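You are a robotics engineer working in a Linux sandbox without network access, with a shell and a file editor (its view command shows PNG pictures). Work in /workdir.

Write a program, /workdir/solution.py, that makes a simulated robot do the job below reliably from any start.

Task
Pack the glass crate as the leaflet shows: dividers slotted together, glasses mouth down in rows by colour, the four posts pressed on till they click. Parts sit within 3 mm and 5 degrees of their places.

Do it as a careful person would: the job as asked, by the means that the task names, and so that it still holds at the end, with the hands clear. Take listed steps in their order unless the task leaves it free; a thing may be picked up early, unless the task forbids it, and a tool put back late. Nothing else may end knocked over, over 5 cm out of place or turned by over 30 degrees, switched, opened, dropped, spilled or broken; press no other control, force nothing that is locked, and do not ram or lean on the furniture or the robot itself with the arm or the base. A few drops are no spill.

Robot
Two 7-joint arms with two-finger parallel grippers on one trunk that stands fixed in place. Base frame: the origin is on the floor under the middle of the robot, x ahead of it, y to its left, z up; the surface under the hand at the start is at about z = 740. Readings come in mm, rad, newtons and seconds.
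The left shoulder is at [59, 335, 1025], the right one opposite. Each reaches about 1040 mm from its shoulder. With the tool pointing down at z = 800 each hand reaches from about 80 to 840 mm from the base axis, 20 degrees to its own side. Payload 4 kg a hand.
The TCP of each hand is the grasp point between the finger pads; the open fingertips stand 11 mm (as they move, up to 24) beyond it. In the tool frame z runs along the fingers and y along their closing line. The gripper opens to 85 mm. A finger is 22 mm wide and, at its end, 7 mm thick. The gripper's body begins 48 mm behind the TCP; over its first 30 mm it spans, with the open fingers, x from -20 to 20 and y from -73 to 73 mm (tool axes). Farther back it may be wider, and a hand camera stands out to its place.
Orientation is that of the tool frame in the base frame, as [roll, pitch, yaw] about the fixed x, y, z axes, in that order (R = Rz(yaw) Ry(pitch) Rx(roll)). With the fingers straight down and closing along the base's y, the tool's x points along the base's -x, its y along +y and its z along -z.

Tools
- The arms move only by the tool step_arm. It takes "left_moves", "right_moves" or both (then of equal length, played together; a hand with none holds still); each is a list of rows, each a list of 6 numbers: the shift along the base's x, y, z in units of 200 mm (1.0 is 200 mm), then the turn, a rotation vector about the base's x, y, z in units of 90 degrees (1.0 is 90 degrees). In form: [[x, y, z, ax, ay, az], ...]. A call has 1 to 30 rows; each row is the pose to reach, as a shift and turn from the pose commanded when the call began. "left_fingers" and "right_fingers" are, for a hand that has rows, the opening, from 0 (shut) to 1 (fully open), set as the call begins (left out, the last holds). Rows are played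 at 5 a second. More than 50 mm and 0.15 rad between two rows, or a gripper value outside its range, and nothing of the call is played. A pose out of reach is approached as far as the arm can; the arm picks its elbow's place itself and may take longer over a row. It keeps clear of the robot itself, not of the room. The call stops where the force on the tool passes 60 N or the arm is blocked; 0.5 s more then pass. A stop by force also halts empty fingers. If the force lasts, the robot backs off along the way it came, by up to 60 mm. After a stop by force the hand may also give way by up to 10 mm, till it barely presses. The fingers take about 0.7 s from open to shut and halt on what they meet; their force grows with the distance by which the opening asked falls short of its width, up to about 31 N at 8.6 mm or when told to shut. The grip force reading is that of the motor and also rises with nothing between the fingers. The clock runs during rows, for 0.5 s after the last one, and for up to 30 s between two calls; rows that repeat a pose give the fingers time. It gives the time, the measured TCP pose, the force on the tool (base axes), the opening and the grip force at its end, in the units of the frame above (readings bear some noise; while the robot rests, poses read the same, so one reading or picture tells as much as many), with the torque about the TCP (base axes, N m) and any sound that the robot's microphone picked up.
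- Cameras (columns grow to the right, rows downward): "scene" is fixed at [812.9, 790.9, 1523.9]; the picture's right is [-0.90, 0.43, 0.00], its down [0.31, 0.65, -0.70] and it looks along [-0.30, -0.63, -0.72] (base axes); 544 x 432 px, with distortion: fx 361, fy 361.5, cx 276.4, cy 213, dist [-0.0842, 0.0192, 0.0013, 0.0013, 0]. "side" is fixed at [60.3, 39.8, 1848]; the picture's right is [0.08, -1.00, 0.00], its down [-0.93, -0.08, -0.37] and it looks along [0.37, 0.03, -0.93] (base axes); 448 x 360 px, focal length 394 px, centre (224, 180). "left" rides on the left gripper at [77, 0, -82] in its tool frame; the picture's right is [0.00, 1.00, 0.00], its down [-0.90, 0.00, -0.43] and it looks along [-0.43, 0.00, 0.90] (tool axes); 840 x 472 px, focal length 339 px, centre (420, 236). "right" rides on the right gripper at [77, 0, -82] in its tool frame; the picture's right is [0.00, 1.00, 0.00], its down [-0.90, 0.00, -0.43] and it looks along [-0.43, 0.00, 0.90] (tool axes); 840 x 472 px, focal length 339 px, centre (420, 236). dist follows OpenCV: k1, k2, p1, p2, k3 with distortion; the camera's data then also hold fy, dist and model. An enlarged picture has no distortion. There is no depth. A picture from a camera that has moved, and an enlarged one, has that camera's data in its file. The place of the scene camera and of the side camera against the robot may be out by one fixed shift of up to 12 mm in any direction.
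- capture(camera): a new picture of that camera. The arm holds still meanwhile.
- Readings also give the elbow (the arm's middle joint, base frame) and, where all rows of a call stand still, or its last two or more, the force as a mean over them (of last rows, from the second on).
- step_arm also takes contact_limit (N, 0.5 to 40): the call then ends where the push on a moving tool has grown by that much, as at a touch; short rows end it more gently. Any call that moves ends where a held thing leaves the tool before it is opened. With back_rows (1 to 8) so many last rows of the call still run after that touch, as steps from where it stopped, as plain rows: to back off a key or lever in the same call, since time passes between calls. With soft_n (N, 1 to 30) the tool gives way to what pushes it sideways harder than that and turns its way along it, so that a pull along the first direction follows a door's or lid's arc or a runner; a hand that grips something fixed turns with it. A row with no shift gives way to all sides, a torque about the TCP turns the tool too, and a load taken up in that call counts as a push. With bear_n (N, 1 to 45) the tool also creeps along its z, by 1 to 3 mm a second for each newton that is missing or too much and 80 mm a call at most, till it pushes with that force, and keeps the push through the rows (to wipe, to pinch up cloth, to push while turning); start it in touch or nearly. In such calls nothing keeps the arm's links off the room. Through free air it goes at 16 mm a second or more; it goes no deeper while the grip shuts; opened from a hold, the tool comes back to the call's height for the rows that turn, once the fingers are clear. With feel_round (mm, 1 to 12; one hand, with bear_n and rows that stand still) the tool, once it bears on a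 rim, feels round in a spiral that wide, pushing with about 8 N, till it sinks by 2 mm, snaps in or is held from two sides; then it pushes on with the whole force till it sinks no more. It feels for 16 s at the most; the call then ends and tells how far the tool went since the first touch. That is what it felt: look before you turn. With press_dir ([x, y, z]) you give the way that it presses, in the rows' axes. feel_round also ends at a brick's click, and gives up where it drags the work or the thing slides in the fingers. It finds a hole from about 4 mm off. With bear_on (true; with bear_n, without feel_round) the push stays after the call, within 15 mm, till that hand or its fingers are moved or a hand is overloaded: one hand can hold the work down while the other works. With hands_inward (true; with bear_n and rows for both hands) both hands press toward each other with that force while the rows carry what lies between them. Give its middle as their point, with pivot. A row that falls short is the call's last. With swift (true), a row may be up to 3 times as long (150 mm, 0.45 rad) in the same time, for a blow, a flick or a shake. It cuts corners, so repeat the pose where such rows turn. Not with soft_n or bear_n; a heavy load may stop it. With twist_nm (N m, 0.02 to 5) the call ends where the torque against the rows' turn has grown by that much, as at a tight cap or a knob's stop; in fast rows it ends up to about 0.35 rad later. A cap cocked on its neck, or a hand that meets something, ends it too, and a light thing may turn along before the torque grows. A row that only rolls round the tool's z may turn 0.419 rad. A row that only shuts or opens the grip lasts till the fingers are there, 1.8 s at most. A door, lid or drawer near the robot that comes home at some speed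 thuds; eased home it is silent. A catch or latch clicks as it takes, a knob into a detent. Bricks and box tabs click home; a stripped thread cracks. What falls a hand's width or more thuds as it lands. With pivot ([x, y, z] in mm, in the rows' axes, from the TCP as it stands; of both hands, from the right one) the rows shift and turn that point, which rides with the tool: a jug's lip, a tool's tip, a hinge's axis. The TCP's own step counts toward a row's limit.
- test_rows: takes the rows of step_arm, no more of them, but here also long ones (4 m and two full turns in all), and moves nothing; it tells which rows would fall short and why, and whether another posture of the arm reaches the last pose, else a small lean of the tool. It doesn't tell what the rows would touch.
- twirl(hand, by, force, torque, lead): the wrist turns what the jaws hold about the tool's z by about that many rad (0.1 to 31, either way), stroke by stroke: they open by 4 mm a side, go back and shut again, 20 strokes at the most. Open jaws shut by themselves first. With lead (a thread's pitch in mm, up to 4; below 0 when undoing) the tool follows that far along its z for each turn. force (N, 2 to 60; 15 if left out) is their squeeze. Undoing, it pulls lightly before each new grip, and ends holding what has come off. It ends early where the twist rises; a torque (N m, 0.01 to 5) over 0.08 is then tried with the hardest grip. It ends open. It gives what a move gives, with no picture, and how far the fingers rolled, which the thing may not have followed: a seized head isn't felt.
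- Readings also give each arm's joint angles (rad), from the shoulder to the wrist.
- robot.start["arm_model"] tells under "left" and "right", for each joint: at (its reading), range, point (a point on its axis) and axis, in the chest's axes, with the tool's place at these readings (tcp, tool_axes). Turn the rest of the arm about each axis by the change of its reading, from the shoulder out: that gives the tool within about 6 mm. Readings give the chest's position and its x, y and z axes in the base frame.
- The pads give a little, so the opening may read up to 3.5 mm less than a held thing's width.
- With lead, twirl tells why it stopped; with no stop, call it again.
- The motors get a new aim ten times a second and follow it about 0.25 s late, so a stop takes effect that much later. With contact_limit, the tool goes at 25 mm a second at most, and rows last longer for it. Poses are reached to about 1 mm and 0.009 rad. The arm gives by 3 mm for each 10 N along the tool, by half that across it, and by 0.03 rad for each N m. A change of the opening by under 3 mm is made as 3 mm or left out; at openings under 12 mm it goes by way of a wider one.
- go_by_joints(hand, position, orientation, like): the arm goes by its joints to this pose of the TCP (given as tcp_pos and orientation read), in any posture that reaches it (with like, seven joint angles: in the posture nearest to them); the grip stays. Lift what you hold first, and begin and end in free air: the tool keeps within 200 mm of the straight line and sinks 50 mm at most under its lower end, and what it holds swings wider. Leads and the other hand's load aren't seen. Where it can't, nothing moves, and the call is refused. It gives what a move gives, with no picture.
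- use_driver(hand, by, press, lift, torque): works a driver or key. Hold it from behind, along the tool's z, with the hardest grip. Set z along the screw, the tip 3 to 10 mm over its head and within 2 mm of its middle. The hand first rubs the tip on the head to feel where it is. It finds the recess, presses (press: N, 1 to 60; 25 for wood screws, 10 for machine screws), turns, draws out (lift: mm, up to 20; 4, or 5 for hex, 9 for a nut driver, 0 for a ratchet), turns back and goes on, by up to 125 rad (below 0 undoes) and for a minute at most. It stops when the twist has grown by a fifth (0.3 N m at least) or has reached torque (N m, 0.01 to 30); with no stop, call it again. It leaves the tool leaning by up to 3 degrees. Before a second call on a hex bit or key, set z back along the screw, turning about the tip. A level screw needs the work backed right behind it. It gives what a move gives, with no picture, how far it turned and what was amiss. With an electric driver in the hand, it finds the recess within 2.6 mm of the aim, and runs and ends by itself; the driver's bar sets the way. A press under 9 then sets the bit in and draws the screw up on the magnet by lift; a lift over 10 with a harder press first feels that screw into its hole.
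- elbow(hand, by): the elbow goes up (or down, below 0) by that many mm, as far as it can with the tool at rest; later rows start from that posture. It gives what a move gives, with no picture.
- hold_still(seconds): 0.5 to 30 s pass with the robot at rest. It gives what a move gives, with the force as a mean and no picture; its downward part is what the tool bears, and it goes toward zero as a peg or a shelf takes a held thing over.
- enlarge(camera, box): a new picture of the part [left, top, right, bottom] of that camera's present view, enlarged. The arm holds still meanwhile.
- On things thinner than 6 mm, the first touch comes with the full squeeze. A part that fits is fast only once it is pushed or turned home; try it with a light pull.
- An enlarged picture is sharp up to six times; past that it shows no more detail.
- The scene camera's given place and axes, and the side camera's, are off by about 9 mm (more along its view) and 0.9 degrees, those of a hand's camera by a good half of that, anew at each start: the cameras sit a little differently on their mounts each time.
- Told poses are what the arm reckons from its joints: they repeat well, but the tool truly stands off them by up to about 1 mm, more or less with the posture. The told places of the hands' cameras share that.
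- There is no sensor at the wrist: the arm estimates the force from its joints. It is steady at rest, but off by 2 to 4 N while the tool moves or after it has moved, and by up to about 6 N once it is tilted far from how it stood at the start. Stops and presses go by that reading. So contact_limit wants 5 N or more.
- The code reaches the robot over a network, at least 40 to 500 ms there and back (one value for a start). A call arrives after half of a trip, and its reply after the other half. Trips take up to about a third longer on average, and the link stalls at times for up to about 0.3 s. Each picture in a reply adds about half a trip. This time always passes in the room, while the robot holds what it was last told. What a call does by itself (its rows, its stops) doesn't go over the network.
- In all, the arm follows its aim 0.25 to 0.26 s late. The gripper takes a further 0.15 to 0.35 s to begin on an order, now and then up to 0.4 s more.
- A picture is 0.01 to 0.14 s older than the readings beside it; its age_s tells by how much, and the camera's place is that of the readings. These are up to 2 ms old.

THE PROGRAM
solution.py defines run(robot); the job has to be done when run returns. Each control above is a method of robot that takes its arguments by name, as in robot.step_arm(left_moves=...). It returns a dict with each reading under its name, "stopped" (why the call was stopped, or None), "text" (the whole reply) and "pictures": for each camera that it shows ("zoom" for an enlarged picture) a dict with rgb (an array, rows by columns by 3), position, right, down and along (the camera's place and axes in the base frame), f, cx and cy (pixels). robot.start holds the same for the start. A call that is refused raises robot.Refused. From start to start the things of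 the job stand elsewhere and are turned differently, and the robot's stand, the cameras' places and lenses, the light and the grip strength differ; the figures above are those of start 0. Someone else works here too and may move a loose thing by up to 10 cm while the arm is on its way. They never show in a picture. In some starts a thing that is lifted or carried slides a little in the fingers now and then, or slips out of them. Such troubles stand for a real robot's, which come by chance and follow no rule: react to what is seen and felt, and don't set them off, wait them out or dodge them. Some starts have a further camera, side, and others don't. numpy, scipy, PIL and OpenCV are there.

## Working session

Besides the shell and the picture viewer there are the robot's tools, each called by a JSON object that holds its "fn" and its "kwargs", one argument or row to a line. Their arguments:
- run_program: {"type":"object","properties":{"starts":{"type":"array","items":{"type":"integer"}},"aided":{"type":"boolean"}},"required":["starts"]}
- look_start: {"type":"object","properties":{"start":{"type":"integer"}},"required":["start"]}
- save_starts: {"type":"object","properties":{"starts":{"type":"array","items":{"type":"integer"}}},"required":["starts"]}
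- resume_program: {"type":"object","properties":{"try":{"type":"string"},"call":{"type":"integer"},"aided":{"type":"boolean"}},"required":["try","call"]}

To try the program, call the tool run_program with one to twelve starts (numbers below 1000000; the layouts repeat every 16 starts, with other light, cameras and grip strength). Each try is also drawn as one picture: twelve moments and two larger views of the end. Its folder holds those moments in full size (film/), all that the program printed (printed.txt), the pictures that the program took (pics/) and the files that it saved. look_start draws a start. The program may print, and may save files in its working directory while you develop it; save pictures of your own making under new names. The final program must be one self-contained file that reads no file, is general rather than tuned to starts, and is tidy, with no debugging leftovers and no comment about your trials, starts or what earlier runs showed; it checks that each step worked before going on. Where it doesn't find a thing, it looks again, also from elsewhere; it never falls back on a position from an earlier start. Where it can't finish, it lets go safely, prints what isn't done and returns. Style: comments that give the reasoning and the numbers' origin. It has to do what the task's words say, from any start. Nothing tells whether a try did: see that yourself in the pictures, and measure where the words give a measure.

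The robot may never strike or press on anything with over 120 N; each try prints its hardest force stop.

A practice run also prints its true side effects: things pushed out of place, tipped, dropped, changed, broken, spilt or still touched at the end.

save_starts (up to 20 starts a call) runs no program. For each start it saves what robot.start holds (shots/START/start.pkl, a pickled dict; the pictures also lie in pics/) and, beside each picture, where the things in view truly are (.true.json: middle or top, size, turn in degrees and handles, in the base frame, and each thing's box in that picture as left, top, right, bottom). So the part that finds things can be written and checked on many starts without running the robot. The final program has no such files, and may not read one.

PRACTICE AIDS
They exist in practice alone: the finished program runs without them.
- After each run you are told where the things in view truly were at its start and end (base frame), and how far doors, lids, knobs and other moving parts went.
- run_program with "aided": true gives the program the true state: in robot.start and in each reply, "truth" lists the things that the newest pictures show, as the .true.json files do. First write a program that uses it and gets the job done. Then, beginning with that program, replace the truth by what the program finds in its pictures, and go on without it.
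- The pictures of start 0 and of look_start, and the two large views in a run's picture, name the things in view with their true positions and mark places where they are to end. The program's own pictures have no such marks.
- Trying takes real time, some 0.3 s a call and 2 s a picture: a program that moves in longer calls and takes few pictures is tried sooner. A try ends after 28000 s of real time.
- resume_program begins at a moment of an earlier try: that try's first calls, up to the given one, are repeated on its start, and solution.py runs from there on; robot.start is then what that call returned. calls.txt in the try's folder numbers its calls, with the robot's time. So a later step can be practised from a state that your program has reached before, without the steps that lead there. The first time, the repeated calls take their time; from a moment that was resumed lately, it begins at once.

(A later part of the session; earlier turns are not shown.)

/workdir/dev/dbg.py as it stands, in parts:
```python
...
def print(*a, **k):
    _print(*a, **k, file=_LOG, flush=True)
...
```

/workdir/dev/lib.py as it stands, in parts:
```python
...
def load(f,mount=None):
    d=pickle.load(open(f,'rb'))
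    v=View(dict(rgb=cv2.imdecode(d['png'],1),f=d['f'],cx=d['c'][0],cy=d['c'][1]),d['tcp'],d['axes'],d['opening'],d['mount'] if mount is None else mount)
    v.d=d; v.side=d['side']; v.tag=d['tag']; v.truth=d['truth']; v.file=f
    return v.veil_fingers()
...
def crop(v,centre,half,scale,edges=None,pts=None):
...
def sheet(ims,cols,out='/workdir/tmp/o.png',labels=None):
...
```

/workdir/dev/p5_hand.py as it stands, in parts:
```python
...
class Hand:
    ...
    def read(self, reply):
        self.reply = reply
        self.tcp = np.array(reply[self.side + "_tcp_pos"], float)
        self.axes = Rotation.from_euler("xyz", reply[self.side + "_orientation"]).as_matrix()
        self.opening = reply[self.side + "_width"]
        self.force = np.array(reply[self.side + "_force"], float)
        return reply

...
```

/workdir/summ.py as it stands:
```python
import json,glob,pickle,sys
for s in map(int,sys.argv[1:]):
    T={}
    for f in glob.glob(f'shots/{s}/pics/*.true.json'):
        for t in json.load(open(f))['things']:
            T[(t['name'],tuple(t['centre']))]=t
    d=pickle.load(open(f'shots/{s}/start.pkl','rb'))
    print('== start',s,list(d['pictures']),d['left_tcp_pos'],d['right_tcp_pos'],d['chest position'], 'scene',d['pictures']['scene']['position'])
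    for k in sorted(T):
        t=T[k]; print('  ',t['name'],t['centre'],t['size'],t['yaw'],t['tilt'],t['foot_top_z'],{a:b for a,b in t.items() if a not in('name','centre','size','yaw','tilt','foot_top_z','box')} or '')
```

```bash
cd /workdir && cat dev/p5_hand.py dev/p6_job.py
```

```text
# ---------------------------------------------------------------------------
# Moving a hand
# ---------------------------------------------------------------------------
UPPER_ARM, FOREARM = 421.0, 314.0
TRAVEL_HEIGHT = 900.0       # a held glass hangs 60 mm lower and still clears the others


class Setback(Exception):
    """A step didn't work; it may be tried again."""


class Hand:
    """One arm. Its yaw counts on through the wrist's one turn of travel, whose middle is
    where the camera looks back at the shoulder."""

    def __init__(self, robot, side):
        self.robot, self.side = robot, side
        self.mount = np.zeros(6)
        self.read(robot.start)
        roll = np.degrees(robot.start[side + "_joint angles"][6])
        about = self.middle_yaw(self.tcp) + (roll if side == "right" else -roll)
        self.yaw, self.tilt = about, 0.0
        self.take_angles()

    def read(self, reply):
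        self.reply = reply
        self.tcp = np.array(reply[self.side + "_tcp_pos"], float)
        self.axes = Rotation.from_euler("xyz", reply[self.side + "_orientation"]).as_matrix()
        self.opening = reply[self.side + "_width"]
        self.force = np.array(reply[self.side + "_force"], float)
        return reply

    def take_angles(self):
        """Yaw and tilt as the tool really stands."""
        self.yaw += wrapped(bearing(self.axes[:, 1]) - 90 - self.yaw)
        self.tilt = float(np.degrees(np.arctan2(self.axes[:, 2] @ heading(self.yaw), -self.axes[2, 2])))

    def middle_yaw(self, place):
        return bearing(np.asarray(place) - SHOULDER[self.side]) + 180.0

    def within_travel(self, yaw, place):
        middle = self.middle_yaw(place)
        return middle + wrapped(yaw - middle)

    def strain(self, place, yaw, tilt=0.0):
        """How awkward a pose is: 0 well inside the arm's range, 1 or more at its limits."""
        along = tool_axes(yaw, tilt)[:, 2]
        reach = np.asarray(place) - WRIST_BACK * along - SHOULDER[self.side]
        distance = np.linalg.norm(reach)
        if not 250 < distance < UPPER_ARM + FOREARM:
            return 9.0
        out = reach / distance
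        foot = (distance ** 2 + UPPER_ARM ** 2 - FOREARM ** 2) / (2 * distance)
        elbow = foot * out + np.sqrt(UPPER_ARM ** 2 - foot ** 2) * unit(UP - out[2] * out)
        bend = np.degrees(np.arccos(unit(reach - elbow) @ along))
        roll = abs(wrapped(yaw - self.middle_yaw(place)))
        # The elbow folds to 243 mm, the wrist bends by 117 degrees and rolls by 175.
        return max(0.0, (distance - 660) / 55, (340 - distance) / 65, (bend - 95) / 17,
                   (roll - 120) / 45)

    def play(self, poses, opening=None, **options):
        """One call of step_arm. The rows are counted from the pose as read, which also takes
        out what the last move left over."""
        rows = [[*((place - self.tcp) / 200).tolist(),
                 *(Rotation.from_matrix(axes @ self.axes.T).as_rotvec(degrees=True) / 90).tolist()]
                for place, axes in poses]
        options[self.side + "_moves"] = rows
        if opening is not None:
            options[self.side + "_fingers"] = float(np.clip(opening / FULLY_OPEN, 0, 1))
        return self.read(self.robot.step_arm(**options))

    def go(self, place, yaw=None, tilt=None, opening=None, step=45.0, about=(0.0, 0.0, 0.0), rest=0):
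        """A straight move through free air that starts and ends gently. `about` is the point
        of the tool that goes to `place`."""
        place, about = np.array(place, float), np.array(about, float)
        yaw = self.yaw if yaw is None else self.within_travel(yaw, place)
        tilt = self.tilt if tilt is None else tilt
        start = self.tcp + self.axes @ about
        turning = np.hypot(yaw - self.yaw, tilt - self.tilt)
        way = np.linalg.norm(place - start) + np.radians(turning) * np.linalg.norm(about)
        count = int(np.ceil(max(way / step, turning / 7.5, 1.0)))
        pace = np.r_[0.4, np.ones(count - 1), 0.6, 0.25] if count > 1 else np.array([0.6, 0.4])
        poses = []
        for share in np.cumsum(pace) / pace.sum():
            axes = tool_axes(self.yaw + share * (yaw - self.yaw), self.tilt + share * (tilt - self.tilt))
            poses.append((start + share * (place - start) - axes @ about, axes))
        poses += [poses[-1]] * rest
        # 22 rows keep a call's turn under half a turn, which a rotation vector can hold.
        for part in np.array_split(np.arange(len(poses)), (len(poses) + 21) // 22):
            reply = self.play([poses[i] for i in part], opening)
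            goal, axes = poses[part[-1]]
            askew = np.degrees(Rotation.from_matrix(axes @ self.axes.T).magnitude())
            if reply["stopped"] or np.linalg.norm(goal - self.tcp) > 12 or askew > 3:
                self.yaw += (yaw - self.yaw) * (part[-1] + 1) / len(poses)
                self.take_angles()
                raise Setback(f"the {self.side} arm didn't get there ({reply['stopped'] or 'out of reach'})")
        self.yaw, self.tilt = yaw, tilt

    def pose_at(self, place, yaw, tilt=None):
        """Like `go`, and then takes out what is left: moves end up to 1 mm and 0.5 degrees off."""
        self.go(place, yaw, tilt, rest=2)
        if np.linalg.norm(self.tcp - place) > 0.5:
            self.go(place, rest=1)

    def feel(self, way, limit=8.0, step=2.5):
        """Goes by `way` till it touches; returns why it stopped, if it did. The arm follows
        0.25 s late and gives 0.3 mm a newton, so each mm of `step` adds up to 4 N to a touch."""
        goal, axes = self.tcp + way, tool_axes(self.yaw, self.tilt)
        places = np.linspace(self.tcp, goal, int(np.ceil(np.linalg.norm(way) / step)) + 1)[1:]
        for part in np.array_split(places, (len(places) + 29) // 30):
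            if self.play([(place, axes) for place in part], contact_limit=limit)["stopped"]:
                break
        return self.reply["stopped"]

    def grip(self, opening):
        self.play([(self.tcp, self.axes)] * 2, opening)
        return self.opening

    def rise(self, height=TRAVEL_HEIGHT, step=45.0):
        if self.tcp[2] < height - 1:
            self.go([self.tcp[0], self.tcp[1], height], step=step)

    def travel(self, place, yaw, tilt=0.0, opening=None):
        """Up, across and down to `place`."""
        self.rise()
        self.go([place[0], place[1], max(place[2], TRAVEL_HEIGHT)], yaw, tilt, opening)
        self.pose_at(place, yaw)

    def look(self):
        picture = self.robot.capture(camera=self.side)["pictures"][self.side]
        return View(picture, self.tcp, self.axes, self.opening, self.mount).veil_fingers()

    def look_from(self, eye, yaw, tilt=0.0, opening=None):
        """Brings the camera to `eye` and takes a picture once the arm is at rest."""
        self.rise()
        self.go(eye, yaw, tilt, opening, about=CAMERA_PLACE, rest=2)
        return self.look()

    def look_toward(self, eye, yaw, leeway=0.0):
        """Like `look_from`, with the yaw and tilt near these that suit the arm best."""
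        def cost(angles):
            place = eye - tool_axes(*angles) @ CAMERA_PLACE
            return 3 * self.strain(place, *angles) + abs(angles[0] - yaw) / 60 + abs(angles[1]) / 30

        options = [(yaw + turn, tilt) for turn in np.linspace(-leeway, leeway, 7) for tilt in (0, -10, 10, -20, 20)]
        return self.look_from(eye, *min(options, key=cost), FULLY_OPEN)


def hand_clearance(tcp, axes, opening, points):
    """The distance from the hand, taken as boxes, to the nearest of these points."""
    half, tip = opening / 2, fingertip(opening)
    boxes = np.array([((-11, half, tip - 38), (11, half + 7, tip)),               # pad
                      ((-9, half + 7, tip - 45), (9, half + 14, tip - 10)),       # its back
                      ((-16, half, tip - 60), (16, half + 24, tip - 34)),         # knuckle
                      ((-20, 0, -78), (20, half + 36, tip - 48)),                 # links
                      ((-40, 0, -150), (40, 45, -78)),                            # body
                      ((-57, 0, -125), (-30, 25, -85)),                           # cable box
                      ((55, 0, -170), (103, 48, -82)),                            # camera
                      ((-48, 0, -330), (60, 48, -150))])                          # wrist
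    local = (points - tcp) @ axes
    local[:, 1] = np.abs(local[:, 1])
    outside = np.maximum(boxes[:, None, 0] - local, local - boxes[:, None, 1])
    return (np.linalg.norm(np.maximum(outside, 0), axis=-1) + np.minimum(outside.max(axis=-1), 0)).min(initial=99.0)


# ---------------------------------------------------------------------------
# The job
# ---------------------------------------------------------------------------
ROWS = (("green", CELL_PITCH), ("orange", 0.0), ("blue", -CELL_PITCH))
PARKED = {"left": (460.0, 420.0, 950.0), "right": (480.0, -350.0, 950.0)}
SURVEYS = {
    "left": [((500, 130, 1080), 110, -5), ((580, 340, 1080), 180, 5), ((500, 560, 1080), 250, -5)],
    "right": [((520, -20, 1100), 255, -5), ((740, -250, 1120), 180, -20), ((560, -280, 1100), 180, 0), ((520, -420, 1100), 105, -5)]}
AREA = {"left": ((450.0, 350.0), 330.0), "right": ((570.0, -230.0), 380.0)}
WIDTH = {"divider": DIVIDER_THICKNESS, "glass": 46.5, "post": 2 * POST_RADIUS}
OPEN_TO_TAKE = {"divider": 24.0, "glass": 64.0, "post": 32.0}
OPEN_TO_LEAVE = {"divider": 16.0, "glass": 53.0, "post": 30.0}


class Grasp:
    """Where on a part the middle of the fingertips goes, and how the tool stands."""

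    def __init__(self, point, yaw, tilt, width):
        self.point, self.yaw, self.tilt, self.width = np.array(point, float), yaw, tilt, width

    @property
    def axes(self):
        return tool_axes(self.yaw, self.tilt)

    def tcp(self, part):
        return part.at(self.point) - fingertip(self.width) * self.axes[:, 2]

    def held(self, part):
        return part.within(self.tcp(part), self.axes)


def upright_tilt(held):
    """The tool's tilt at which a held part's z points up."""
    z = held.axes[:, 2]
    return float(np.degrees(np.arctan2(-z[0], -z[2])))


class Job:
    def __init__(self, robot):
        self.robot = robot
        self.left, self.right = Hand(robot, "left"), Hand(robot, "right")
        self.crate = None
        self.loose = []         # parts still to pack, as last seen
        self.packed = []        # in the crate's frame

    # ----- the crate -----
    def crate_frame(self):
        return in_crate(self.crate, (0, 0, 0)), turn_z(self.crate[2])

    def in_place(self, part):
        return part.out_of(*self.crate_frame())

    def obstacles(self, but=None):
        rim = np.concatenate([placed(line((-106, y, z), (106, y, z), 36), turn_z(a), 0.0)[:, 0]
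                              for a in (0, 90, 180, 270) for y, z in ((WALL_INNER, WALL_TOP), (WALL_OUTER, WALL_TOP), (WALL_OUTER, 20))])
        pegs = box_corners((-BOSS_AT, BOSS_AT), (-BOSS_AT, BOSS_AT), [PEG_TOP])
        parts = [self.in_place(p) for p in self.packed] + [p for p in self.loose if p is not but]
        return np.concatenate([in_crate(self.crate, rim), in_crate(self.crate, pegs)] + [p.skin() for p in parts])

    def prepare(self):
        """Finds the crate and its label, and sets both hand cameras right."""
        first = {}
        for hand in (self.left, self.right):
            view = View(self.robot.start["pictures"][hand.side], hand.tcp, hand.axes, hand.opening, hand.mount)
            hand.mount, share = mount_by_fingers([view])
            view.remount(hand.mount)
            first[hand.side] = fit_crate(view.veil_fingers(), search_crate(view, (500, 20), 260, TABLE))
            print(hand.side, 'mount', hand.mount, share, first[hand.side])
        self.crate = max(first.values(), key=lambda fit: fit[1])[0]
        labels = {}
        for hand, sides in ((self.right, (90, 180, 225)), (self.left, (270, 0, 135))):
            self.park(self.left if hand is self.right else self.right)
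            views = []
            for side in sides:
                yaw = self.crate[2] + side
                back = 200 if side % 180 == 90 or side == 0 else 70
                views.append(hand.look_toward(in_crate(self.crate, (0, 0, 230)) - back * heading(yaw), yaw, 30))
            hand.mount, self.crate, share = mount_by_crate(views, hand.mount, self.crate)
            print(hand.side, 'mount', hand.mount, self.crate, share)
            for view in views:
                view.remount(hand.mount)
                for turn in (0, 90, 180, 270):
                    redness = label_redness(view, self.crate + [0, 0, turn, 0])
                    if redness is not None:
                        labels[turn] = max(redness, labels.get(turn, 0))
        print('labels', labels)
        turn = max(labels, key=labels.get)
        if labels[turn] < 12:
            turn = 180
        self.crate[2] += turn

    def refit_crate(self, view):
        crate, share = fit_crate(view, self.crate)
        print('   crate', crate - self.crate, round(share, 2))
        if share < 0.5:
            raise Setback("the crate isn't where it was")
        self.crate = np.r_[crate[:3], self.crate[3]]
        return crate

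    def park(self, hand):
        hand.rise()
        if apart(hand.tcp, PARKED[hand.side]) > 5:
            hand.go(PARKED[hand.side], 180, 0)

    # ----- finding -----
    def survey(self, hand, kinds):
        views = [hand.look_from(eye, yaw, tilt, FULLY_OPEN) for eye, yaw, tilt in SURVEYS[hand.side]]
        self.loose = [p for p in self.loose if p.kind not in kinds]
        found = []
        if "glass" in kinds:
            found += find_glasses(views, *AREA[hand.side])
        if "divider" in kinds:
            for colour in ("white", "black"):
                found += find_dividers(views, (530, 350), 220, colour, np.arange(60, 120, 2.0))[:2]
        if "post" in kinds:
            found += find_posts(views, *AREA[hand.side])
        for part in found:
            if np.abs(part.within(*self.crate_frame()).middle[:2]).max() > 118:
                print('found', part.kind, part.colour, part.middle, round(part.score, 2), 'lean %.0f' % part.lean)
                self.loose.append(part)

    def refind(self, view, part):
        """The part as this close picture shows it."""
        if part.kind == "divider":
            part = part.sought(view, grid((10, 1.0), (6, 0.6), (0, 1)), [(0, 0, a) for a in np.arange(-4, 4.1, 0.5)], part.axes)
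            part = part.fitted([view], (2, 1, 0.5, 0.01, 0.01, 1), part.axes, reaches=(3, 2, 2))
        elif part.kind == "glass":
            part = min((part.moved(np.r_[part.origin[:2], foot]).sought(view, grid((9, 1.0), (9, 1.0), (0, 1)), [(0, 0, 0)], shape=glass_base_shape)
                        .fitted([view], (2, 2, 0.1, 0.01, 0.01, 0.01), shape=glass_base_shape, reaches=(3, 2, 2)) for foot in (TABLE, TRAY)),
                       key=lambda p: -p.share)
        else:
            turns = [(0, 0, a) for a in (np.arange(-16, 17, 4) if part.lean > 45 else [0])]
            part = part.sought(view, grid((6, 1.0), (6, 1.0), (0, 1)), turns, channel="hue")
            part = part.fitted([view], (2, 2, 0.5, 0.01, 0.01, 4 if part.lean > 45 else 0.01))
        return part

    # ----- taking and carrying -----
    def take(self, hand, part, grasp):
        """Looks from just above, takes the part and lifts it. Returns it in the tool's frame."""
        above = {"divider": 45.0, "glass": 45.0, "post": 40.0}[part.kind]
        hand.travel(grasp.tcp(part) + above * UP, grasp.yaw, grasp.tilt, OPEN_TO_TAKE[part.kind])
        seen = self.refind(hand.look(), part)
        print('   refind', seen.origin - part.origin, round(seen.share, 2), seen.origin)
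        self.loose.remove(part)
        if seen.share < 0.55:
            raise Setback(f"the {part.colour} {part.kind} isn't where it was")
        grasp.yaw += np.degrees(Rotation.from_matrix(seen.axes @ part.axes.T).as_rotvec()[2])
        tcp = grasp.tcp(seen)
        hand.pose_at(tcp + above * UP, grasp.yaw)
        stop = hand.feel(tcp - hand.tcp, step=5.0)
        if stop:
            raise Setback(f"the fingers met something: {stop}")
        width = hand.grip(0)
        print('   gripped', width, hand.reply[hand.side + '_grip_force'], hand.tcp - tcp, hand.force)
        held = seen.within(hand.tcp, hand.axes)
        held.origin[1] -= held.middle[1]
        if not grasp.width - 5 < width < grasp.width + 4:
            raise Setback("the fingers closed on nothing")
        hand.rise(hand.tcp[2] + 20, step=10)
        hand.rise()
        return held

    def see_held(self, hand, held, view):
        """The held part as the picture shows it. The pads fix its y, and its turn about x and z."""
        part = held.out_of(hand.tcp, hand.axes)
        part = part.fitted([view], (2, 0.5, 2, 0.3, 2, 0.3), hand.axes, reaches=(6, 4, 3, 2))
        seen = part.within(hand.tcp, hand.axes)
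        print('   held', seen.middle - held.middle, 'tilt %.1f' % (upright_tilt(seen) - upright_tilt(held)), round(part.share, 2), 'w', hand.opening)
        return seen

    def pose_for(self, held, target, yaw):
        tilt = upright_tilt(held)
        return target.origin - tool_axes(yaw, tilt) @ held.origin, yaw, tilt

    def place_cost(self, hand, held, target, yaw, obstacles):
        tcp, yaw, tilt = self.pose_for(held, target, yaw)
        room = hand_clearance(tcp, tool_axes(yaw, tilt), OPEN_TO_LEAVE[held.kind], obstacles)
        return (4 * hand.strain(tcp, yaw, tilt) ** 2 + 4 * hand.strain(np.r_[tcp[:2], TRAVEL_HEIGHT], yaw, tilt) ** 2
                + max(0.0, 8 - room) ** 2 / 12 + abs(wrapped(yaw - hand.middle_yaw(tcp))) / 300)

    def place_yaws(self, held, target):
        if held.kind == "divider":
            return bearing(target.axes[:, 0]) + np.array([0.0, 180.0])
        return self.crate[2] + np.arange(0.0, 360.0, 15.0)

    def set_down(self, hand, held, place):
        """Carries the held part over its place, aims by a picture of both, and lowers it."""
        target, obstacles = self.in_place(place), self.obstacles()
        yaw = min(self.place_yaws(held, target), key=lambda y: self.place_cost(hand, held, target, y, obstacles))
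        print('   place yaw %.0f cost %.2f' % (yaw, self.place_cost(hand, held, target, yaw, obstacles)))
        above = {"divider": 50.0, "glass": 46.0, "post": 20.0}[held.kind]
        tcp, yaw, tilt = self.pose_for(held, target, yaw)
        back = 35 * (UP * 0.7 - heading(yaw)) if held.kind == "divider" else 0.0
        hand.travel(tcp + above * UP + back, yaw, tilt)
        view = hand.look()
        held = self.see_held(hand, held, view)
        view.veil(held.out_of(hand.tcp, hand.axes).skin())
        before = self.crate[2]
        crate = self.refit_crate(view)
        target = place.out_of(in_crate(crate, (0, 0, 0)), turn_z(crate[2]))
        if held.kind == "divider":
            yaw += wrapped(bearing(target.axes[:, 0]) - bearing(tool_axes(yaw, tilt) @ held.axes[:, 0]), 180)
        tcp, yaw, tilt = self.pose_for(held, target, yaw)
        hand.pose_at(tcp + (above - 4) * UP, yaw, tilt)
        print('   aimed', hand.tcp - tcp)
        stop = hand.feel((tcp[2] - hand.tcp[2] - 2.0) * UP, 8.0, 2.5 if held.kind != "post" else 1.5)
        print('   lowered', hand.tcp - tcp, hand.force, bool(stop))
        if held.kind == "post":
            for _ in range(8):
                axes = tool_axes(yaw, tilt)
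                hand.play([(hand.tcp - k * UP, axes) for k in (1, 2, 2, 2)])
                print('   press', hand.tcp - tcp, hand.force, hand.opening)
                if hand.force[2] > 35:
                    break
            hand.play([(hand.tcp + k * UP, axes) for k in (2, 4, 6, 6)])
            print('   eased', hand.tcp - tcp, hand.force)
        hand.grip(OPEN_TO_LEAVE[held.kind])
        hand.rise(hand.tcp[2] + 45, step=15)
        self.packed.append(place)
        hand.look()

    # ----- the steps of the leaflet -----
    def choose(self, hand, options, target):
        """The (part, grasp) that is easiest both to take and to set down."""
        def cost(option):
            part, grasp = option
            tcp, held = grasp.tcp(part), grasp.held(part)
            near = self.obstacles(but=part)
            room = hand_clearance(tcp, grasp.axes, OPEN_TO_TAKE[part.kind], near[np.linalg.norm(near - tcp, axis=1) < 200])
            return (4 * hand.strain(tcp, grasp.yaw, grasp.tilt) ** 2 + 4 * hand.strain(np.r_[tcp[:2], TRAVEL_HEIGHT], grasp.yaw, grasp.tilt) ** 2
                    + max(0.0, 10 - room) ** 2 / 20 + abs(grasp.tilt) / 40 * (part.lean < 45)
                    + abs(wrapped(grasp.yaw - hand.middle_yaw(tcp))) / 300 + placing(held))

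        known, around = {}, self.obstacles()
        around = around[np.linalg.norm(around - target.origin, axis=1) < 180]

        def placing(held):
            key = round(upright_tilt(held))
            if key not in known:
                known[key] = min(self.place_cost(hand, held, target, y, around) for y in self.place_yaws(held, target))
            return known[key]

        best = min(options, key=cost)
        print('chose', best[0].kind, best[0].colour, best[0].middle, 'yaw %.0f tilt %.0f cost %.2f' % (best[1].yaw, best[1].tilt, cost(best)), 't', hand.reply['time_s'])
        return best, cost(best)

    def candidates(self, hand, place):
        for again in (False, True):
            parts = [p for p in self.loose if (p.kind, p.colour) == (place.kind, place.colour)]
            if parts:
                return parts
            if not again:
                self.survey(hand, [place.kind])
        raise Setback(f"no {place.colour} {place.kind} was found")

    def pack_divider(self, place):
        hand = self.left
        options = [(part, Grasp((-14 * way, 0, DIVIDER_HEIGHT - 15), bearing(way * part.axes[:, 0]), 0.0, DIVIDER_THICKNESS))
                   for part in self.candidates(hand, place) for way in (1, -1)]
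        (part, grasp), _ = self.choose(hand, options, self.in_place(place))
        self.set_down(hand, self.take(hand, part, grasp), place)

    def pack_glass(self, place):
        hand = self.right
        options = [(part, Grasp(42 * UP, yaw, tilt, WIDTH["glass"]))
                   for part in self.candidates(hand, place) for yaw in range(90, 271, 15) for tilt in (0, -10, -20, -30)]
        (part, grasp), _ = self.choose(hand, options, self.in_place(place))
        self.set_down(hand, self.take(hand, part, grasp), place)

    def pack_post(self, place):
        hand = self.left
        options = []
        for part in self.candidates(hand, place):
            if part.lean < 45:
                options += [(part, Grasp(14 * UP, yaw, tilt, WIDTH["post"])) for yaw in range(0, 360, 20) for tilt in (0, -15, -30)]
            else:
                options += [(part, Grasp((1.0, 0, along), bearing(-part.axes[:, 2]), tilt, WIDTH["post"])) for along in (13, 17) for tilt in (40, 35)]
        (part, grasp), cost = self.choose(hand, options, self.in_place(place))
        if cost > 4:
            self.turn_post(part)
            return self.pack_post(place)
        self.set_down(hand, self.take(hand, part, grasp), place)

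    def turn_post(self, part):
        hand = self.left
        options = [Grasp((4.0, 0, along), bearing(way * part.axes[:, 2]), 0.0, WIDTH["post"]) for way in (1, -1) for along in (8, 16, 24)]
        obstacles = self.obstacles(but=part)
        grasp = min(options, key=lambda g: 4 * hand.strain(g.tcp(part), g.yaw) ** 2 + abs(g.point[2] - 16) / 30
                    + max(0.0, 6 - hand_clearance(g.tcp(part), g.axes, OPEN_TO_TAKE["post"], obstacles)) ** 2 / 10)
        print('turning', part.middle, grasp.yaw, grasp.point)
        held = self.take(hand, part, grasp)
        pin = bearing(self.spare - SHOULDER["left"]) + 60
        yaw = pin if held.axes[0, 2] < 0 else pin + 180
        axes = tool_axes(yaw)
        tcp = self.spare + POST_RADIUS * UP - axes @ held.middle
        hand.travel(tcp + 15 * UP, yaw, 0)
        stop = hand.feel(-17 * UP, 6, 1.5)
        print('   laid', hand.tcp - tcp, stop, hand.force)
        self.loose.append(held.out_of(hand.tcp, hand.axes))
        hand.grip(OPEN_TO_LEAVE["post"])
        hand.rise(hand.tcp[2] + 30, step=15)

    def attempt(self, step, place, hand):
        for _ in range(3):
            try:
                return step(place)
            except Setback as setback:
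                print("setback:", setback)
                hand.look()
                hand.grip(max(hand.opening + 8, 20))
                hand.rise()
        raise Setback("gave up")

    def do(self):
        self.prepare()
        self.survey(self.left, ["divider", "post"])
        self.spare = np.mean([p.origin for p in self.loose if p.kind == "divider"], axis=0)
        for at in (-GUIDE_AT, GUIDE_AT):
            self.attempt(self.pack_divider, Part("divider", "white", (at, 0, FLOOR), turn_z(90)), self.left)
        for at in (-GUIDE_AT, GUIDE_AT):
            self.attempt(self.pack_divider, Part("divider", "black", (0, at, FLOOR), turn_z(0)), self.left)
        self.park(self.left)
        for colour, y in ROWS:
            for x in (-CELL_PITCH, 0.0, CELL_PITCH):
                self.attempt(self.pack_glass, Part("glass", colour, (x, y, FLOOR), np.eye(3)), self.right)
        self.park(self.right)
        self.survey(self.left, ["post"])
        for x, y in itertools.product((-BOSS_AT, BOSS_AT), repeat=2):
            self.attempt(self.pack_post, Part("post", "red", (x, y, BOSS_TOP), np.eye(3)), self.left)
        self.left.look_toward(in_crate(self.crate, (0, 0, 260)) - 70 * heading(135), 135)
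        self.park(self.left)


def run(robot):
    try:
        Job(robot).do()
    except Setback as setback:
        print("Not finished:", setback)
```

```bash
cd /workdir && cat dev/dbg.py dev/lib.py dev/t_tray.py dev/t_find.py dev/summ.py; nproc; ls shots | head -30
```

```text
# ===== development only =====
import pickle as _pk, sys as _sys
np.set_printoptions(precision=2, suppress=True, linewidth=200)
_N = [0]
_TR = {}
def _dump(hand, view, truth, tag):
    _pk.dump(dict(png=cv2.imencode('.png', view.rgb)[1], f=view.focus, c=view.middle, tcp=view.tcp, axes=view.axes, opening=view.opening,
                  side=hand.side, mount=hand.mount.copy(), truth=truth, tag=tag, time=hand.reply['time_s'], yaw=hand.yaw, tilt=hand.tilt), open('w%03d_%s.pkl' % (_N[0], tag), 'wb'))
    view.number = _N[0]
    _N[0] += 1
def _look(self):
    r = self.robot.capture(camera=self.side)
    view = View(r['pictures'][self.side], self.tcp, self.axes, self.opening, self.mount).veil_fingers()
    f = _sys._getframe(1)
    while f.f_code.co_name in ('look_from', '<listcomp>', 'look_toward'): f = f.f_back
    if r.get('truth'): _TR['now'] = r['truth']
    _dump(self, view, r.get('truth'), f.f_code.co_name)
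    return view
Hand.look = _look
_LOG = open('log.txt', 'w')
_print = print
def print(*a, **k):
    _print(*a, **k, file=_LOG, flush=True)
_read = Hand.read
_JL = open('joints.txt', 'w')
def _read2(self, reply):
    t = reply.get('text', '')
    lines = [l for l in t.splitlines() if not l.startswith(('left_', 'right_', 'chest', 'time_s', 'left joints', 'right joints'))]
    lines = [l.replace('the force on the tool changed by as much as was asked; the commanded pose now lies on the row\'s line, as far along as the tool got', 'touch') for l in lines]
    if lines and reply is not self.robot.start:
        print('      [%s %.0f] %s' % (self.side, reply['time_s'], ' / '.join(lines)[:300]))
    _read(self, reply)
    _print(reply['time_s'], self.side, self.tcp, 'yaw %.0f' % (bearing(self.axes[:, 1]) - 90), np.array(reply[self.side + '_joint angles']), np.array(reply[self.side + '_elbow']), self.force, self.opening, file=_JL, flush=True)
    return reply
Hand.read = _read2
import sys,pickle,time,glob,json,os
_parts=[p for p in('p1_base','p2_edges','p3_crate','p4_parts') if os.path.exists(f'/workdir/dev/{p}.py')]
exec(''.join(open(f'/workdir/dev/{p}.py').read() for p in _parts))
np.set_printoptions(precision=2,suppress=True,linewidth=200)
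from PIL import Image, ImageDraw
def load(f,mount=None):
    d=pickle.load(open(f,'rb'))
    v=View(dict(rgb=cv2.imdecode(d['png'],1),f=d['f'],cx=d['c'][0],cy=d['c'][1]),d['tcp'],d['axes'],d['opening'],d['mount'] if mount is None else mount)
    v.d=d; v.side=d['side']; v.tag=d['tag']; v.truth=d['truth']; v.file=f
    return v.veil_fingers()
RUNS={int(p.split('start')[1]):p for p in glob.glob('/workdir/runs/00[67]_start*')}
def views(s,side=None,tags=None,mounts=None):
    out=[]
    for f in sorted(glob.glob(RUNS[s]+'/w*.pkl')):
        if tags and not any(f.endswith(t+'.pkl') for t in tags): continue
        v=load(f)
        if side and v.side!=side: continue
        if mounts: v.remount(mounts[s,v.side]); v.veil_fingers()
        out.append(v)
    return out
def truth(s):
    T={}
    for f in glob.glob(f'/workdir/shots/{s%16}/pics/*.true.json'):
        for t in json.load(open(f))['things']: T[(t['name'],tuple(t['centre']))]=t
    return [T[k] for k in sorted(T)]
def crop(v,centre,half,scale,edges=None,pts=None):
    c=v.project(np.array(centre,float)) if len(centre)==3 else np.array(centre,float)
    hx,hy=(half,half) if np.isscalar(half) else half
    M=np.array([[scale,0,-(c[0]-hx-0.5)*scale-0.5],[0,scale,-(c[1]-hy-0.5)*scale-0.5]])
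    im=cv2.warpAffine(v.rgb,M,(int(2*hx*scale),int(2*hy*scale)),flags=cv2.INTER_CUBIC)
    P=[]
    if edges is not None: P.append((edges[:,0],(255,255,0)))
    if pts is not None: P.append((np.array(pts,float),(0,255,255)))
    for p,col in P:
        for u in (v.project(p)-c+[hx,hy])*scale-0.5:
            if np.abs(u).max()<1e4: cv2.circle(im,(int(u[0]*16),int(u[1]*16)),14,col,-1,cv2.LINE_AA,4)
    return im
def sheet(ims,cols,out='/workdir/tmp/o.png',labels=None):
    w=max(i.shape[1] for i in ims);h=max(i.shape[0] for i in ims)
    W=np.zeros((h*((len(ims)+cols-1)//cols),w*cols,3),np.uint8)
    for k,i in enumerate(ims):
        if i.ndim==2: i=np.dstack([i]*3)
        i=np.ascontiguousarray(np.clip(i,0,255).astype(np.uint8))
        if labels: cv2.putText(i,str(labels[k]),(3,12),0,0.4,(255,255,0),1,cv2.LINE_AA)
        W[h*(k//cols):h*(k//cols)+i.shape[0],w*(k%cols):w*(k%cols)+i.shape[1]]=i
    Image.fromarray(W).save(out)
exec(open('/workdir/dev/lib.py').read())
M,C=pickle.load(open('/workdir/tmp/mounts.pkl','rb'))
def find_tray(views, centre, span):
    step=2.0
    points = plan_points(centre, 0.0, span, step, TRAY+2)
    pink,count=0.0,0.0
    for view in views:
        uv=view.project(points); hue=pick(view.channel('hue'),uv)
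        pink,count=pink+view.sees(uv)*((hue[...,0]>hue[...,1]+7)&(hue[...,0]<33)),count+view.sees(uv)
    mask=cv2.morphologyEx((pink>0.5*count).astype(np.uint8),cv2.MORPH_OPEN,np.ones((3,3)))
    mask=cv2.morphologyEx(mask,cv2.MORPH_CLOSE,np.ones((9,9)))
    mask=cv2.morphologyEx(mask,cv2.MORPH_OPEN,np.ones((15,15)))
    _,labels,stats,_=cv2.connectedComponentsWithStats(mask)
    k=1+stats[1:,4].argmax()
    (x,y),(w,h),a=cv2.minAreaRect(points[labels==k][:,:2].astype(np.float32))
    if abs(wrapped(a,180))>45: w,h,a=h,w,a+90
    return np.array([x,y,wrapped(a,180),w,h]),mask
def edges(t,v=None):
    w,h,z=t[3]/2,t[4]/2,t[5]
    e=np.concatenate([line((-w+5,s*h,0),(w-5,s*h,0),30) for s in(1,-1)]+[line((s*w,-h+5,0),(s*w,h-5,0),30) for s in(1,-1)])
    return placed(e,turn_z(t[2]),[t[0],t[1],z])
ims=[]
for s in sorted(RUNS):
    V=views(s,'left',('survey',),M); t,m=find_tray(V,(500,350),330)
    D=[d for d in truth(s) if d['name'].endswith('divider')]; c=np.mean([d['centre'] for d in D],0)
    x,q=fit_edges(V,edges,np.r_[t,754],(3,3,1,4,4,3),channel='hue',reaches=(5,4,3,2))
    print(s,t,x,round(q,2),(c[:2]-x[:2])@turn_z(x[2])[:2,:2],D[0]['yaw']+90)
    if s in(0,8):
        v=V[0]; ims.append(crop(v,edges(x)[29,0],40,5,edges(x)));v=V[1]; ims.append(crop(v,edges(x)[0,0],40,5,edges(x)))
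sheet(ims,4)
exec(open('/workdir/dev/lib.py').read())
M,C=pickle.load(open('/workdir/tmp/mounts.pkl','rb'))
what=sys.argv[1]
for s in (map(int,sys.argv[2:]) if sys.argv[2:] else sorted(RUNS)):
    T=truth(s); t0=time.time()
    if what=='g':
        G=find_glasses(views(s,'right',('survey',),M),(570,-230),380)
        tr=[t for t in T if t['name'].endswith('glass')]; out=[];err=[];ok=[]
        for g in G:
            t=min(tr,key=lambda t:apart(t['centre'],g.origin)); e=g.middle-t['centre']
            if np.linalg.norm(e)>10 or g.colour not in t['name']: out.append(('FALSE',g.origin,g.colour,round(g.score,2),round(g.share,2)))
            else: err.append(e); ok.append((g.score,g.share))
        print(s,len(err),'/',len(tr),np.abs(err).max(0),np.min(ok,0),out,'%.1fs'%(time.time()-t0))
    if what=='d':
        V=views(s,'left',('survey',),M)
        for col in('white','black'):
            D=find_dividers(V,(530,350),220,col,np.arange(60,120,2.)); tr=[t for t in T if t['name']==col+' divider']
            o=[]
            for d in D[:3]:
                t=min(tr,key=lambda t:apart(t['centre'],d.origin)); o.append('%.2f %s %.1f'%(d.score,((d.middle-t['centre'])@d.axes)[:2],wrapped(bearing(d.axes[:,0])-t['yaw'],180)))
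            print(s,col,o,'%.1fs'%(time.time()-t0))
    if what=='p':
        V=views(s,'left',('survey',),M)
        P=find_posts(V,(400,380),330); tr=[t for t in T if t['name'].endswith('post')]
        print(s,'%.1fs'%(time.time()-t0))
        for p in P:
            m=p.at(UP*20.5); t=min(tr,key=lambda t:apart(t['centre'],m))
            print('   ',m,'lean %.0f head %.0f score %.2f share %.2f'%(p.lean,bearing(p.axes[:,2]),p.score,p.share),(t['centre'],t['yaw'],t['tilt']) if apart(t['centre'],m)<15 else '')
2
0
1
10
11
12
13
14
15
2
3
4
5
6
7
8
9cat: dev/summ.py: No such file or directory
```

```bash
cd /workdir && ls runs/009_start5 runs/009_start9 | head -150 | tr '\n' ' '; echo; cat runs/009_start9/log.txt | cut -c1-170 | tail -90
```

```text
runs/009_start5: calls.txt film film.png joints.txt log.txt pics printed.txt solution.py w000_prepare.pkl w001_prepare.pkl w002_prepare.pkl w003_prepare.pkl w004_prepare.pkl w005_prepare.pkl w006_survey.pkl w007_survey.pkl w008_survey.pkl w009_take.pkl w010_set_down.pkl w011_set_down.pkl w012_take.pkl w013_set_down.pkl w014_set_down.pkl w015_take.pkl w016_attempt.pkl w017_take.pkl w018_set_down.pkl w019_set_down.pkl w020_survey.pkl w021_survey.pkl w022_survey.pkl w023_take.pkl w024_set_down.pkl w025_set_down.pkl w026_survey.pkl w027_survey.pkl w028_survey.pkl w029_survey.pkl w030_take.pkl w031_set_down.pkl w032_set_down.pkl w033_take.pkl w034_set_down.pkl w035_set_down.pkl w036_take.pkl w037_set_down.pkl w038_set_down.pkl w039_take.pkl w040_set_down.pkl w041_set_down.pkl w042_take.pkl w043_set_down.pkl w044_set_down.pkl w045_take.pkl w046_set_down.pkl w047_set_down.pkl w048_take.pkl w049_set_down.pkl w050_set_down.pkl w051_take.pkl w052_set_down.pkl w053_set_down.pkl w054_take.pkl w055_set_down.pkl w056_set_down.pkl w057_survey.pkl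 w058_survey.pkl w059_survey.pkl w060_take.pkl w061_attempt.pkl w062_take.pkl w063_attempt.pkl w064_take.pkl w065_set_down.pkl w066_set_down.pkl w067_take.pkl w068_attempt.pkl w069_survey.pkl w070_survey.pkl w071_survey.pkl w072_take.pkl w073_set_down.pkl w074_set_down.pkl w075_take.pkl w076_attempt.pkl w077_take.pkl w078_attempt.pkl  runs/009_start9: calls.txt film film.png joints.txt log.txt pics printed.txt solution.py w000_prepare.pkl w001_prepare.pkl w002_prepare.pkl w003_prepare.pkl w004_prepare.pkl w005_prepare.pkl w006_survey.pkl w007_survey.pkl w008_survey.pkl w009_take.pkl w010_set_down.pkl w011_set_down.pkl w012_take.pkl w013_set_down.pkl w014_set_down.pkl w015_take.pkl w016_set_down.pkl w017_set_down.pkl w018_take.pkl w019_set_down.pkl w020_set_down.pkl w021_survey.pkl w022_survey.pkl w023_survey.pkl w024_survey.pkl w025_take.pkl w026_set_down.pkl w027_set_down.pkl w028_take.pkl w029_set_down.pkl w030_set_down.pkl w031_take.pkl w032_set_down.pkl w033_set_down.pkl w034_take.pkl w035_set_down.pkl w036_set_down.pkl w037_take.pkl w038_set_down.pkl w039_set_down.pkl w040_take.pkl w041_set_down.pkl w042_set_down.pkl w043_take.pkl w044_set_down.pkl w045_set_down.pkl w046_take.pkl w047_set_down.pkl w048_set_down.pkl w049_take.pkl w050_set_down.pkl w051_set_down.pkl 
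   lowered [ 0.23 -0.25  0.68] [-1.5  1.1  3.8] False
chose glass blue [ 717.21 -267.35  772.53] yaw 180 tilt -10 cost 1.15 t 419.2
   refind [ 0.68 -0.01  0.5 ] 0.96 [ 717.89 -267.36  740.03]
   gripped 46.4 27.4 [-0.08 -0.24  0.43] [ 0.3  0.9 -0.4]
   place yaw 313 cost 0.71
   held [-0.27  0.14  0.01] tilt -0.4 0.82 w 46.4
   crate [0.53 0.72 0.06 0.84] 0.91
   aimed [-0.23  0.04 41.3 ]
   lowered [-0.43  0.34 -0.2 ] [-0.3  0.8 -1.2] False
chose glass blue [ 389.92 -274.93  779.75] yaw 195 tilt 0 cost 0.35 t 454.8
   refind [0.34 0.48 1.27] 0.9 [ 390.26 -274.45  748.02]
   gripped 45.6 27.9 [-0.66  0.25 -0.38] [ 1.5  1.9 -0.3]
   place yaw 568 cost 0.46
   held [ 0.34 -0.02 -0.36] tilt 1.0 0.66 w 44.8
   crate [-0.31  0.01  0.09 -0.26] 0.84
   aimed [ 0.01  0.27 42.37]
      [right 486] stopped in row 18 (right hand): touch
   lowered [0.91 1.37 4.57] [-0.7  1.8 -1.1] True
chose glass blue [ 490.55 -274.27  779.67] yaw 195 tilt 0 cost 1.43 t 488.9
   refind [-0.15  0.1   1.33] 0.88 [ 490.4  -274.17  748.  ]
   gripped 45.6 27.5 [-0.4  -0.23 -0.16] [-1.3  0.7 -0.8]
   place yaw 584 cost 1.53
   held [ 0.32  0.11 -0.53] tilt -1.3 0.77 w 45.6
   crate [-0.29 -0.36 -0.09 -0.15] 0.9
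   aimed [ 0.85 -0.16 42.03]
   lowered [ 0.85 -0.26  1.13] [-0.5  1.1  4.8] False
found post red [402.72 534.52 751.09] 0.79 lean 90
found post red [389.58 282.58 765.26] 0.78 lean 0
found post red [390.72 320.06 751.81] 0.46 lean 90
chose post red [389.58 282.58 765.26] yaw 220 tilt 0 cost 0.22 t 535.9
   refind [-0.37 -0.75 -0.01] 1.0 [389.21 281.83 749.26]
   gripped 22.1 27.6 [-0.31  0.17  0.21] [-1.3  2.2  2.8]
   place yaw 508 cost 0.01
   held [ 0.49 -0.13  1.44] tilt -1.8 0.63 w 22.1
   crate [ 0.54 -0.92 -0.56 -0.05] 0.94
   aimed [-0.41  0.08 16.23]
      [left 565] stopped in row 13 (left hand): touch
   lowered [-0.41 -0.42  1.93] [0.  0.4 0.8] True
   press [-0.41 -0.22  1.83] [-0.5  1.   3.9] 22.1
   press [-0.41 -0.22  1.63] [-1.5  1.6  7.9] 22.1
   press [-0.31 -0.52  1.43] [-2.9  2.6 12.6] 22.1
      [left 571] heard: snap
   press [-0.21 -0.52  0.43] [-2.3  3.2 15.1] 22.1
   press [-0.21 -0.32  0.33] [-3.8  4.  19.4] 22.1
   press [-0.01 -0.52  0.33] [-4.8  4.6 23.3] 22.1
   press [-0.01 -0.52 -0.07] [-5.6  5.5 27.4] 22.1
   press [ 0.49 -0.42 -0.77] [-4.2  4.6 27.7] 22.1
   eased [ 0.79 -0.52 -1.07] [-2.1  2.8 15.9]
chose post red [390.72 320.06 751.81] yaw 164 tilt 40 cost 0.29 t 581.4
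   refind [-7.84  5.87  0.05] 0.4 [367.51 330.35 751.8 ]
setback: the red post isn't where it was
chose post red [402.72 534.52 751.09] yaw 24 tilt 40 cost 648.82 t 591.5
turning [402.72 534.52 751.09] -155.84685581325584 [ 4.  0. 16.]
   refind [-0.    0.32 -0.3 ] 0.84 [417.32 541.39 750.79]
   gripped 22.1 27.5 [0.1  0.02 0.18] [-0.2  1.2 -0.2]
   laid [ 1.01 -0.24 -0.41] None [0.1 2.2 3.1]
chose post red [543.98 303.08 758.59] yaw -124 tilt 40 cost 0.44 t 620.9
   refind [ 0.12  0.28 -0.05] 0.81 [535.26 290.03 758.46]
   gripped 21.6 28.1 [ 0.08 -0.09 -0.28] [-0.1  1.3 -1. ]
   place yaw 493 cost 0.09
   held [-0.1  -0.11 -0.36] tilt -0.7 0.59 w 21.6
   crate [ 0.83  0.46 -0.17 -0.42] 0.81
   aimed [ 0.13  0.14 15.18]
      [left 652] stopped in row 8 (left hand): touch
   lowered [-0.27 -0.36  9.88] [-1.5  3.7  1.2] True
   press [ 0.03 -0.56 10.08] [-1.8  3.9  4.7] 21.6
   press [ 0.03 -0.36  9.88] [-2.8  4.5  8.4] 21.6
   press [-0.07 -0.46  9.88] [-5.3  4.7 12.1] 21.6
   press [-0.07 -0.56  9.78] [-4.6  5.4 14.7] 21.6
   press [ 0.43 -0.66  9.28] [-4.9  5.  16.9] 21.6
   press [ 0.73 -0.96  8.88] [-4.6  4.1 18.3] 21.6
   press [ 1.43 -1.76  8.28] [-4.5  3.1 21. ] 21.6
   press [ 0.63 -0.86  2.78] [-4.2  4.5 13.2] 21.6
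   eased [ 0.43 -0.96  2.48] [-0.8  2.8  4.2]
found post red [389.57 320.35 750.96] 0.47 lean 90
found post red [657.52 128.23 751.11] 0.38 lean 90
chose post red [389.57 320.35 750.96] yaw 165 tilt 40 cost 0.20 t 679.8
   refind [-8.09  5.75  0.07] 0.48 [366.05 330.34 750.96]
setback: the red post isn't where it was
chose post red [657.52 128.23 751.11] yaw 2 tilt 40 cost 53.53 t 691.0
turning [657.52 128.23 751.11] -178.00156226195588 [4. 0. 8.]
   refind [ 1.89 -1.83  0.04] 0.17 [675.4  126.95 751.14]
setback: the red post isn't where it was
found post red [389.66 320.16 751.55] 0.48 lean 90
found post red [657.53 127.92 751.02] 0.38 lean 90
chose post red [389.66 320.16 751.55] yaw 164 tilt 40 cost 0.20 t 710.6
   refind [-7.01  6.9   0.07] 0.6 [367.26 331.44 751.58]
      [left 723] stopped in row 9 (left hand): touch
setback: the fingers met something: stopped in row 9 (left hand): the force on the tool changed by as much as was asked; the commanded pose now lies on the row's line, as
Not finished: gave up
```

View /workdir/start0/pics/000_scene.png

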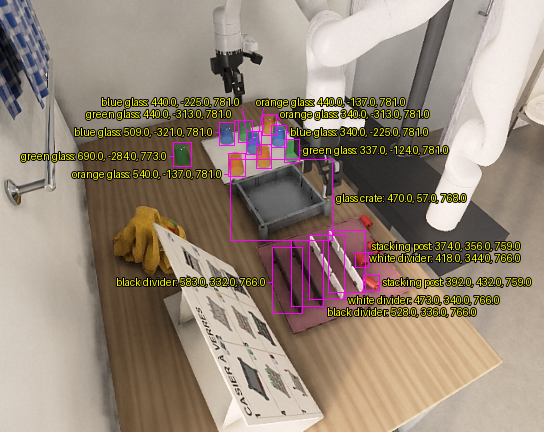

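```bash
cd /workdir && ls runs/009_start9/w05[2-9]* runs/009_start9/w06* runs/009_start9/w07* | xargs -n1 basename | tr '\n' ' '; cat > /tmp/a.py <<'E'
exec(open('/workdir/dev/lib.py').read())
F=sorted(glob.glob('/workdir/runs/009_start9/w05[2-4]*'))
V=[load(f) for f in F]
T=[t for t in V[0].truth if 'post' in t['name']]
for t in T: print(t)
ims=[crop(v,(390,320,755),(70,50),3) for v in V]
sheet(ims,3)
E
python3 /tmp/a.py
```

```text
w052_survey.pkl w053_survey.pkl w054_survey.pkl w055_take.pkl w056_set_down.pkl w057_set_down.pkl w058_take.pkl w059_attempt.pkl w060_take.pkl w061_take.pkl w062_set_down.pkl w063_set_down.pkl w064_survey.pkl w065_survey.pkl w066_survey.pkl w067_take.pkl w068_attempt.pkl w069_take.pkl w070_attempt.pkl w071_survey.pkl w072_survey.pkl w073_survey.pkl w074_take.pkl w075_attempt.pkl {'name': 'stacking post', 'centre': [399.0, 533.0, 751.0], 'size': [22.0, 22.0, 41.0], 'yaw': 114.0, 'tilt': 90, 'foot_top_z': [737.0, 765.0]}
{'name': 'stacking post', 'centre': [396.0, 324.0, 759.0], 'size': [22.0, 22.0, 41.0], 'yaw': 72.0, 'tilt': 90, 'foot_top_z': [746.0, 772.0]}
```

View /workdir/tmp/o.png

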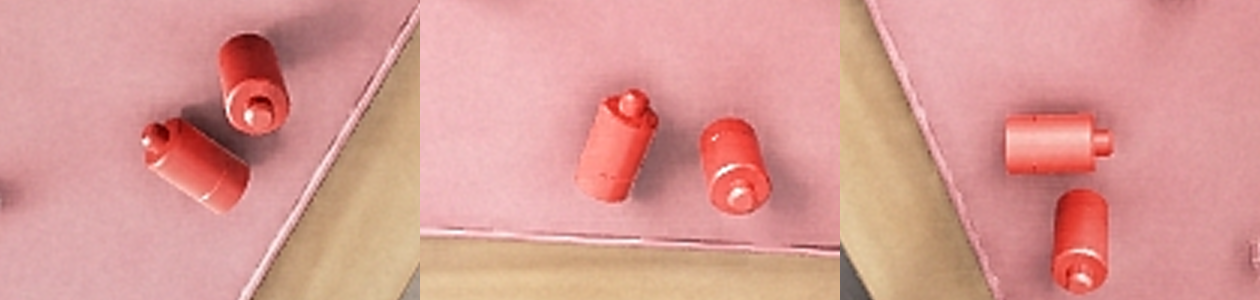

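```bash
cd /workdir && wc -l runs/009_start9/calls.txt; ls runs/009_start9/pics | wc -l; head -5 runs/009_start9/calls.txt | cut -c1-200; grep -l test_rows dev/*.py; grep -h -i -A2 "test_rows\|would" runs/00[2-5]*/printed.txt | head -12 | cut -c1-500; ls -la --time-style=full-iso runs/009_start9/w000* runs/009_start9/w075* runs/009_start5/w000* runs/009_start5/w078* runs/009_start5/solution.py runs/008_start0/solution.py runs/008_start0/film.png; python3 - <<'E'
import glob,json,collections
c=collections.Counter()
for s in range(16):
    T={}
    for f in glob.glob(f'/workdir/shots/{s}/pics/*.true.json'):
        for t in json.load(open(f))['things']: T[(t['name'],tuple(t['centre']))]=t
    for t in T.values(): c[t['name'].split()[-1],t.get('tilt')]+=1
print(c)
E
```

```text
424 runs/009_start9/calls.txt
160
1 8.6 s step_arm
2 11.8 s step_arm
3 16.6 s step_arm
4 21.2 s step_arm
5 21.4 s capture
-rw-r--r-- 1 agent agent 1388167 1970-01-01 00:00:00.000000000 +0000 runs/008_start0/film.png
-rw-r--r-- 1 agent agent   59618 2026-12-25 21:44:59.339854565 +0000 runs/008_start0/solution.py
-rw-r--r-- 1 agent agent   60965 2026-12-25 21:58:30.492095944 +0000 runs/009_start5/solution.py
-rw-r--r-- 1 agent agent  570548 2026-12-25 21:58:49.753889507 +0000 runs/009_start5/w000_prepare.pkl
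-rw-r--r-- 1 agent agent  509601 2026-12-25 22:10:59.747976551 +0000 runs/009_start5/w078_attempt.pkl
-rw-r--r-- 1 agent agent  469798 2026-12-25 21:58:49.417951986 +0000 runs/009_start9/w000_prepare.pkl
-rw-r--r-- 1 agent agent  568657 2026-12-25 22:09:30.046263625 +0000 runs/009_start9/w075_attempt.pkl
Counter({('glass', 0): 144, ('divider', 0): 64, ('post', 90): 28, ('crate', 0): 16, ('post', 0): 4})
```

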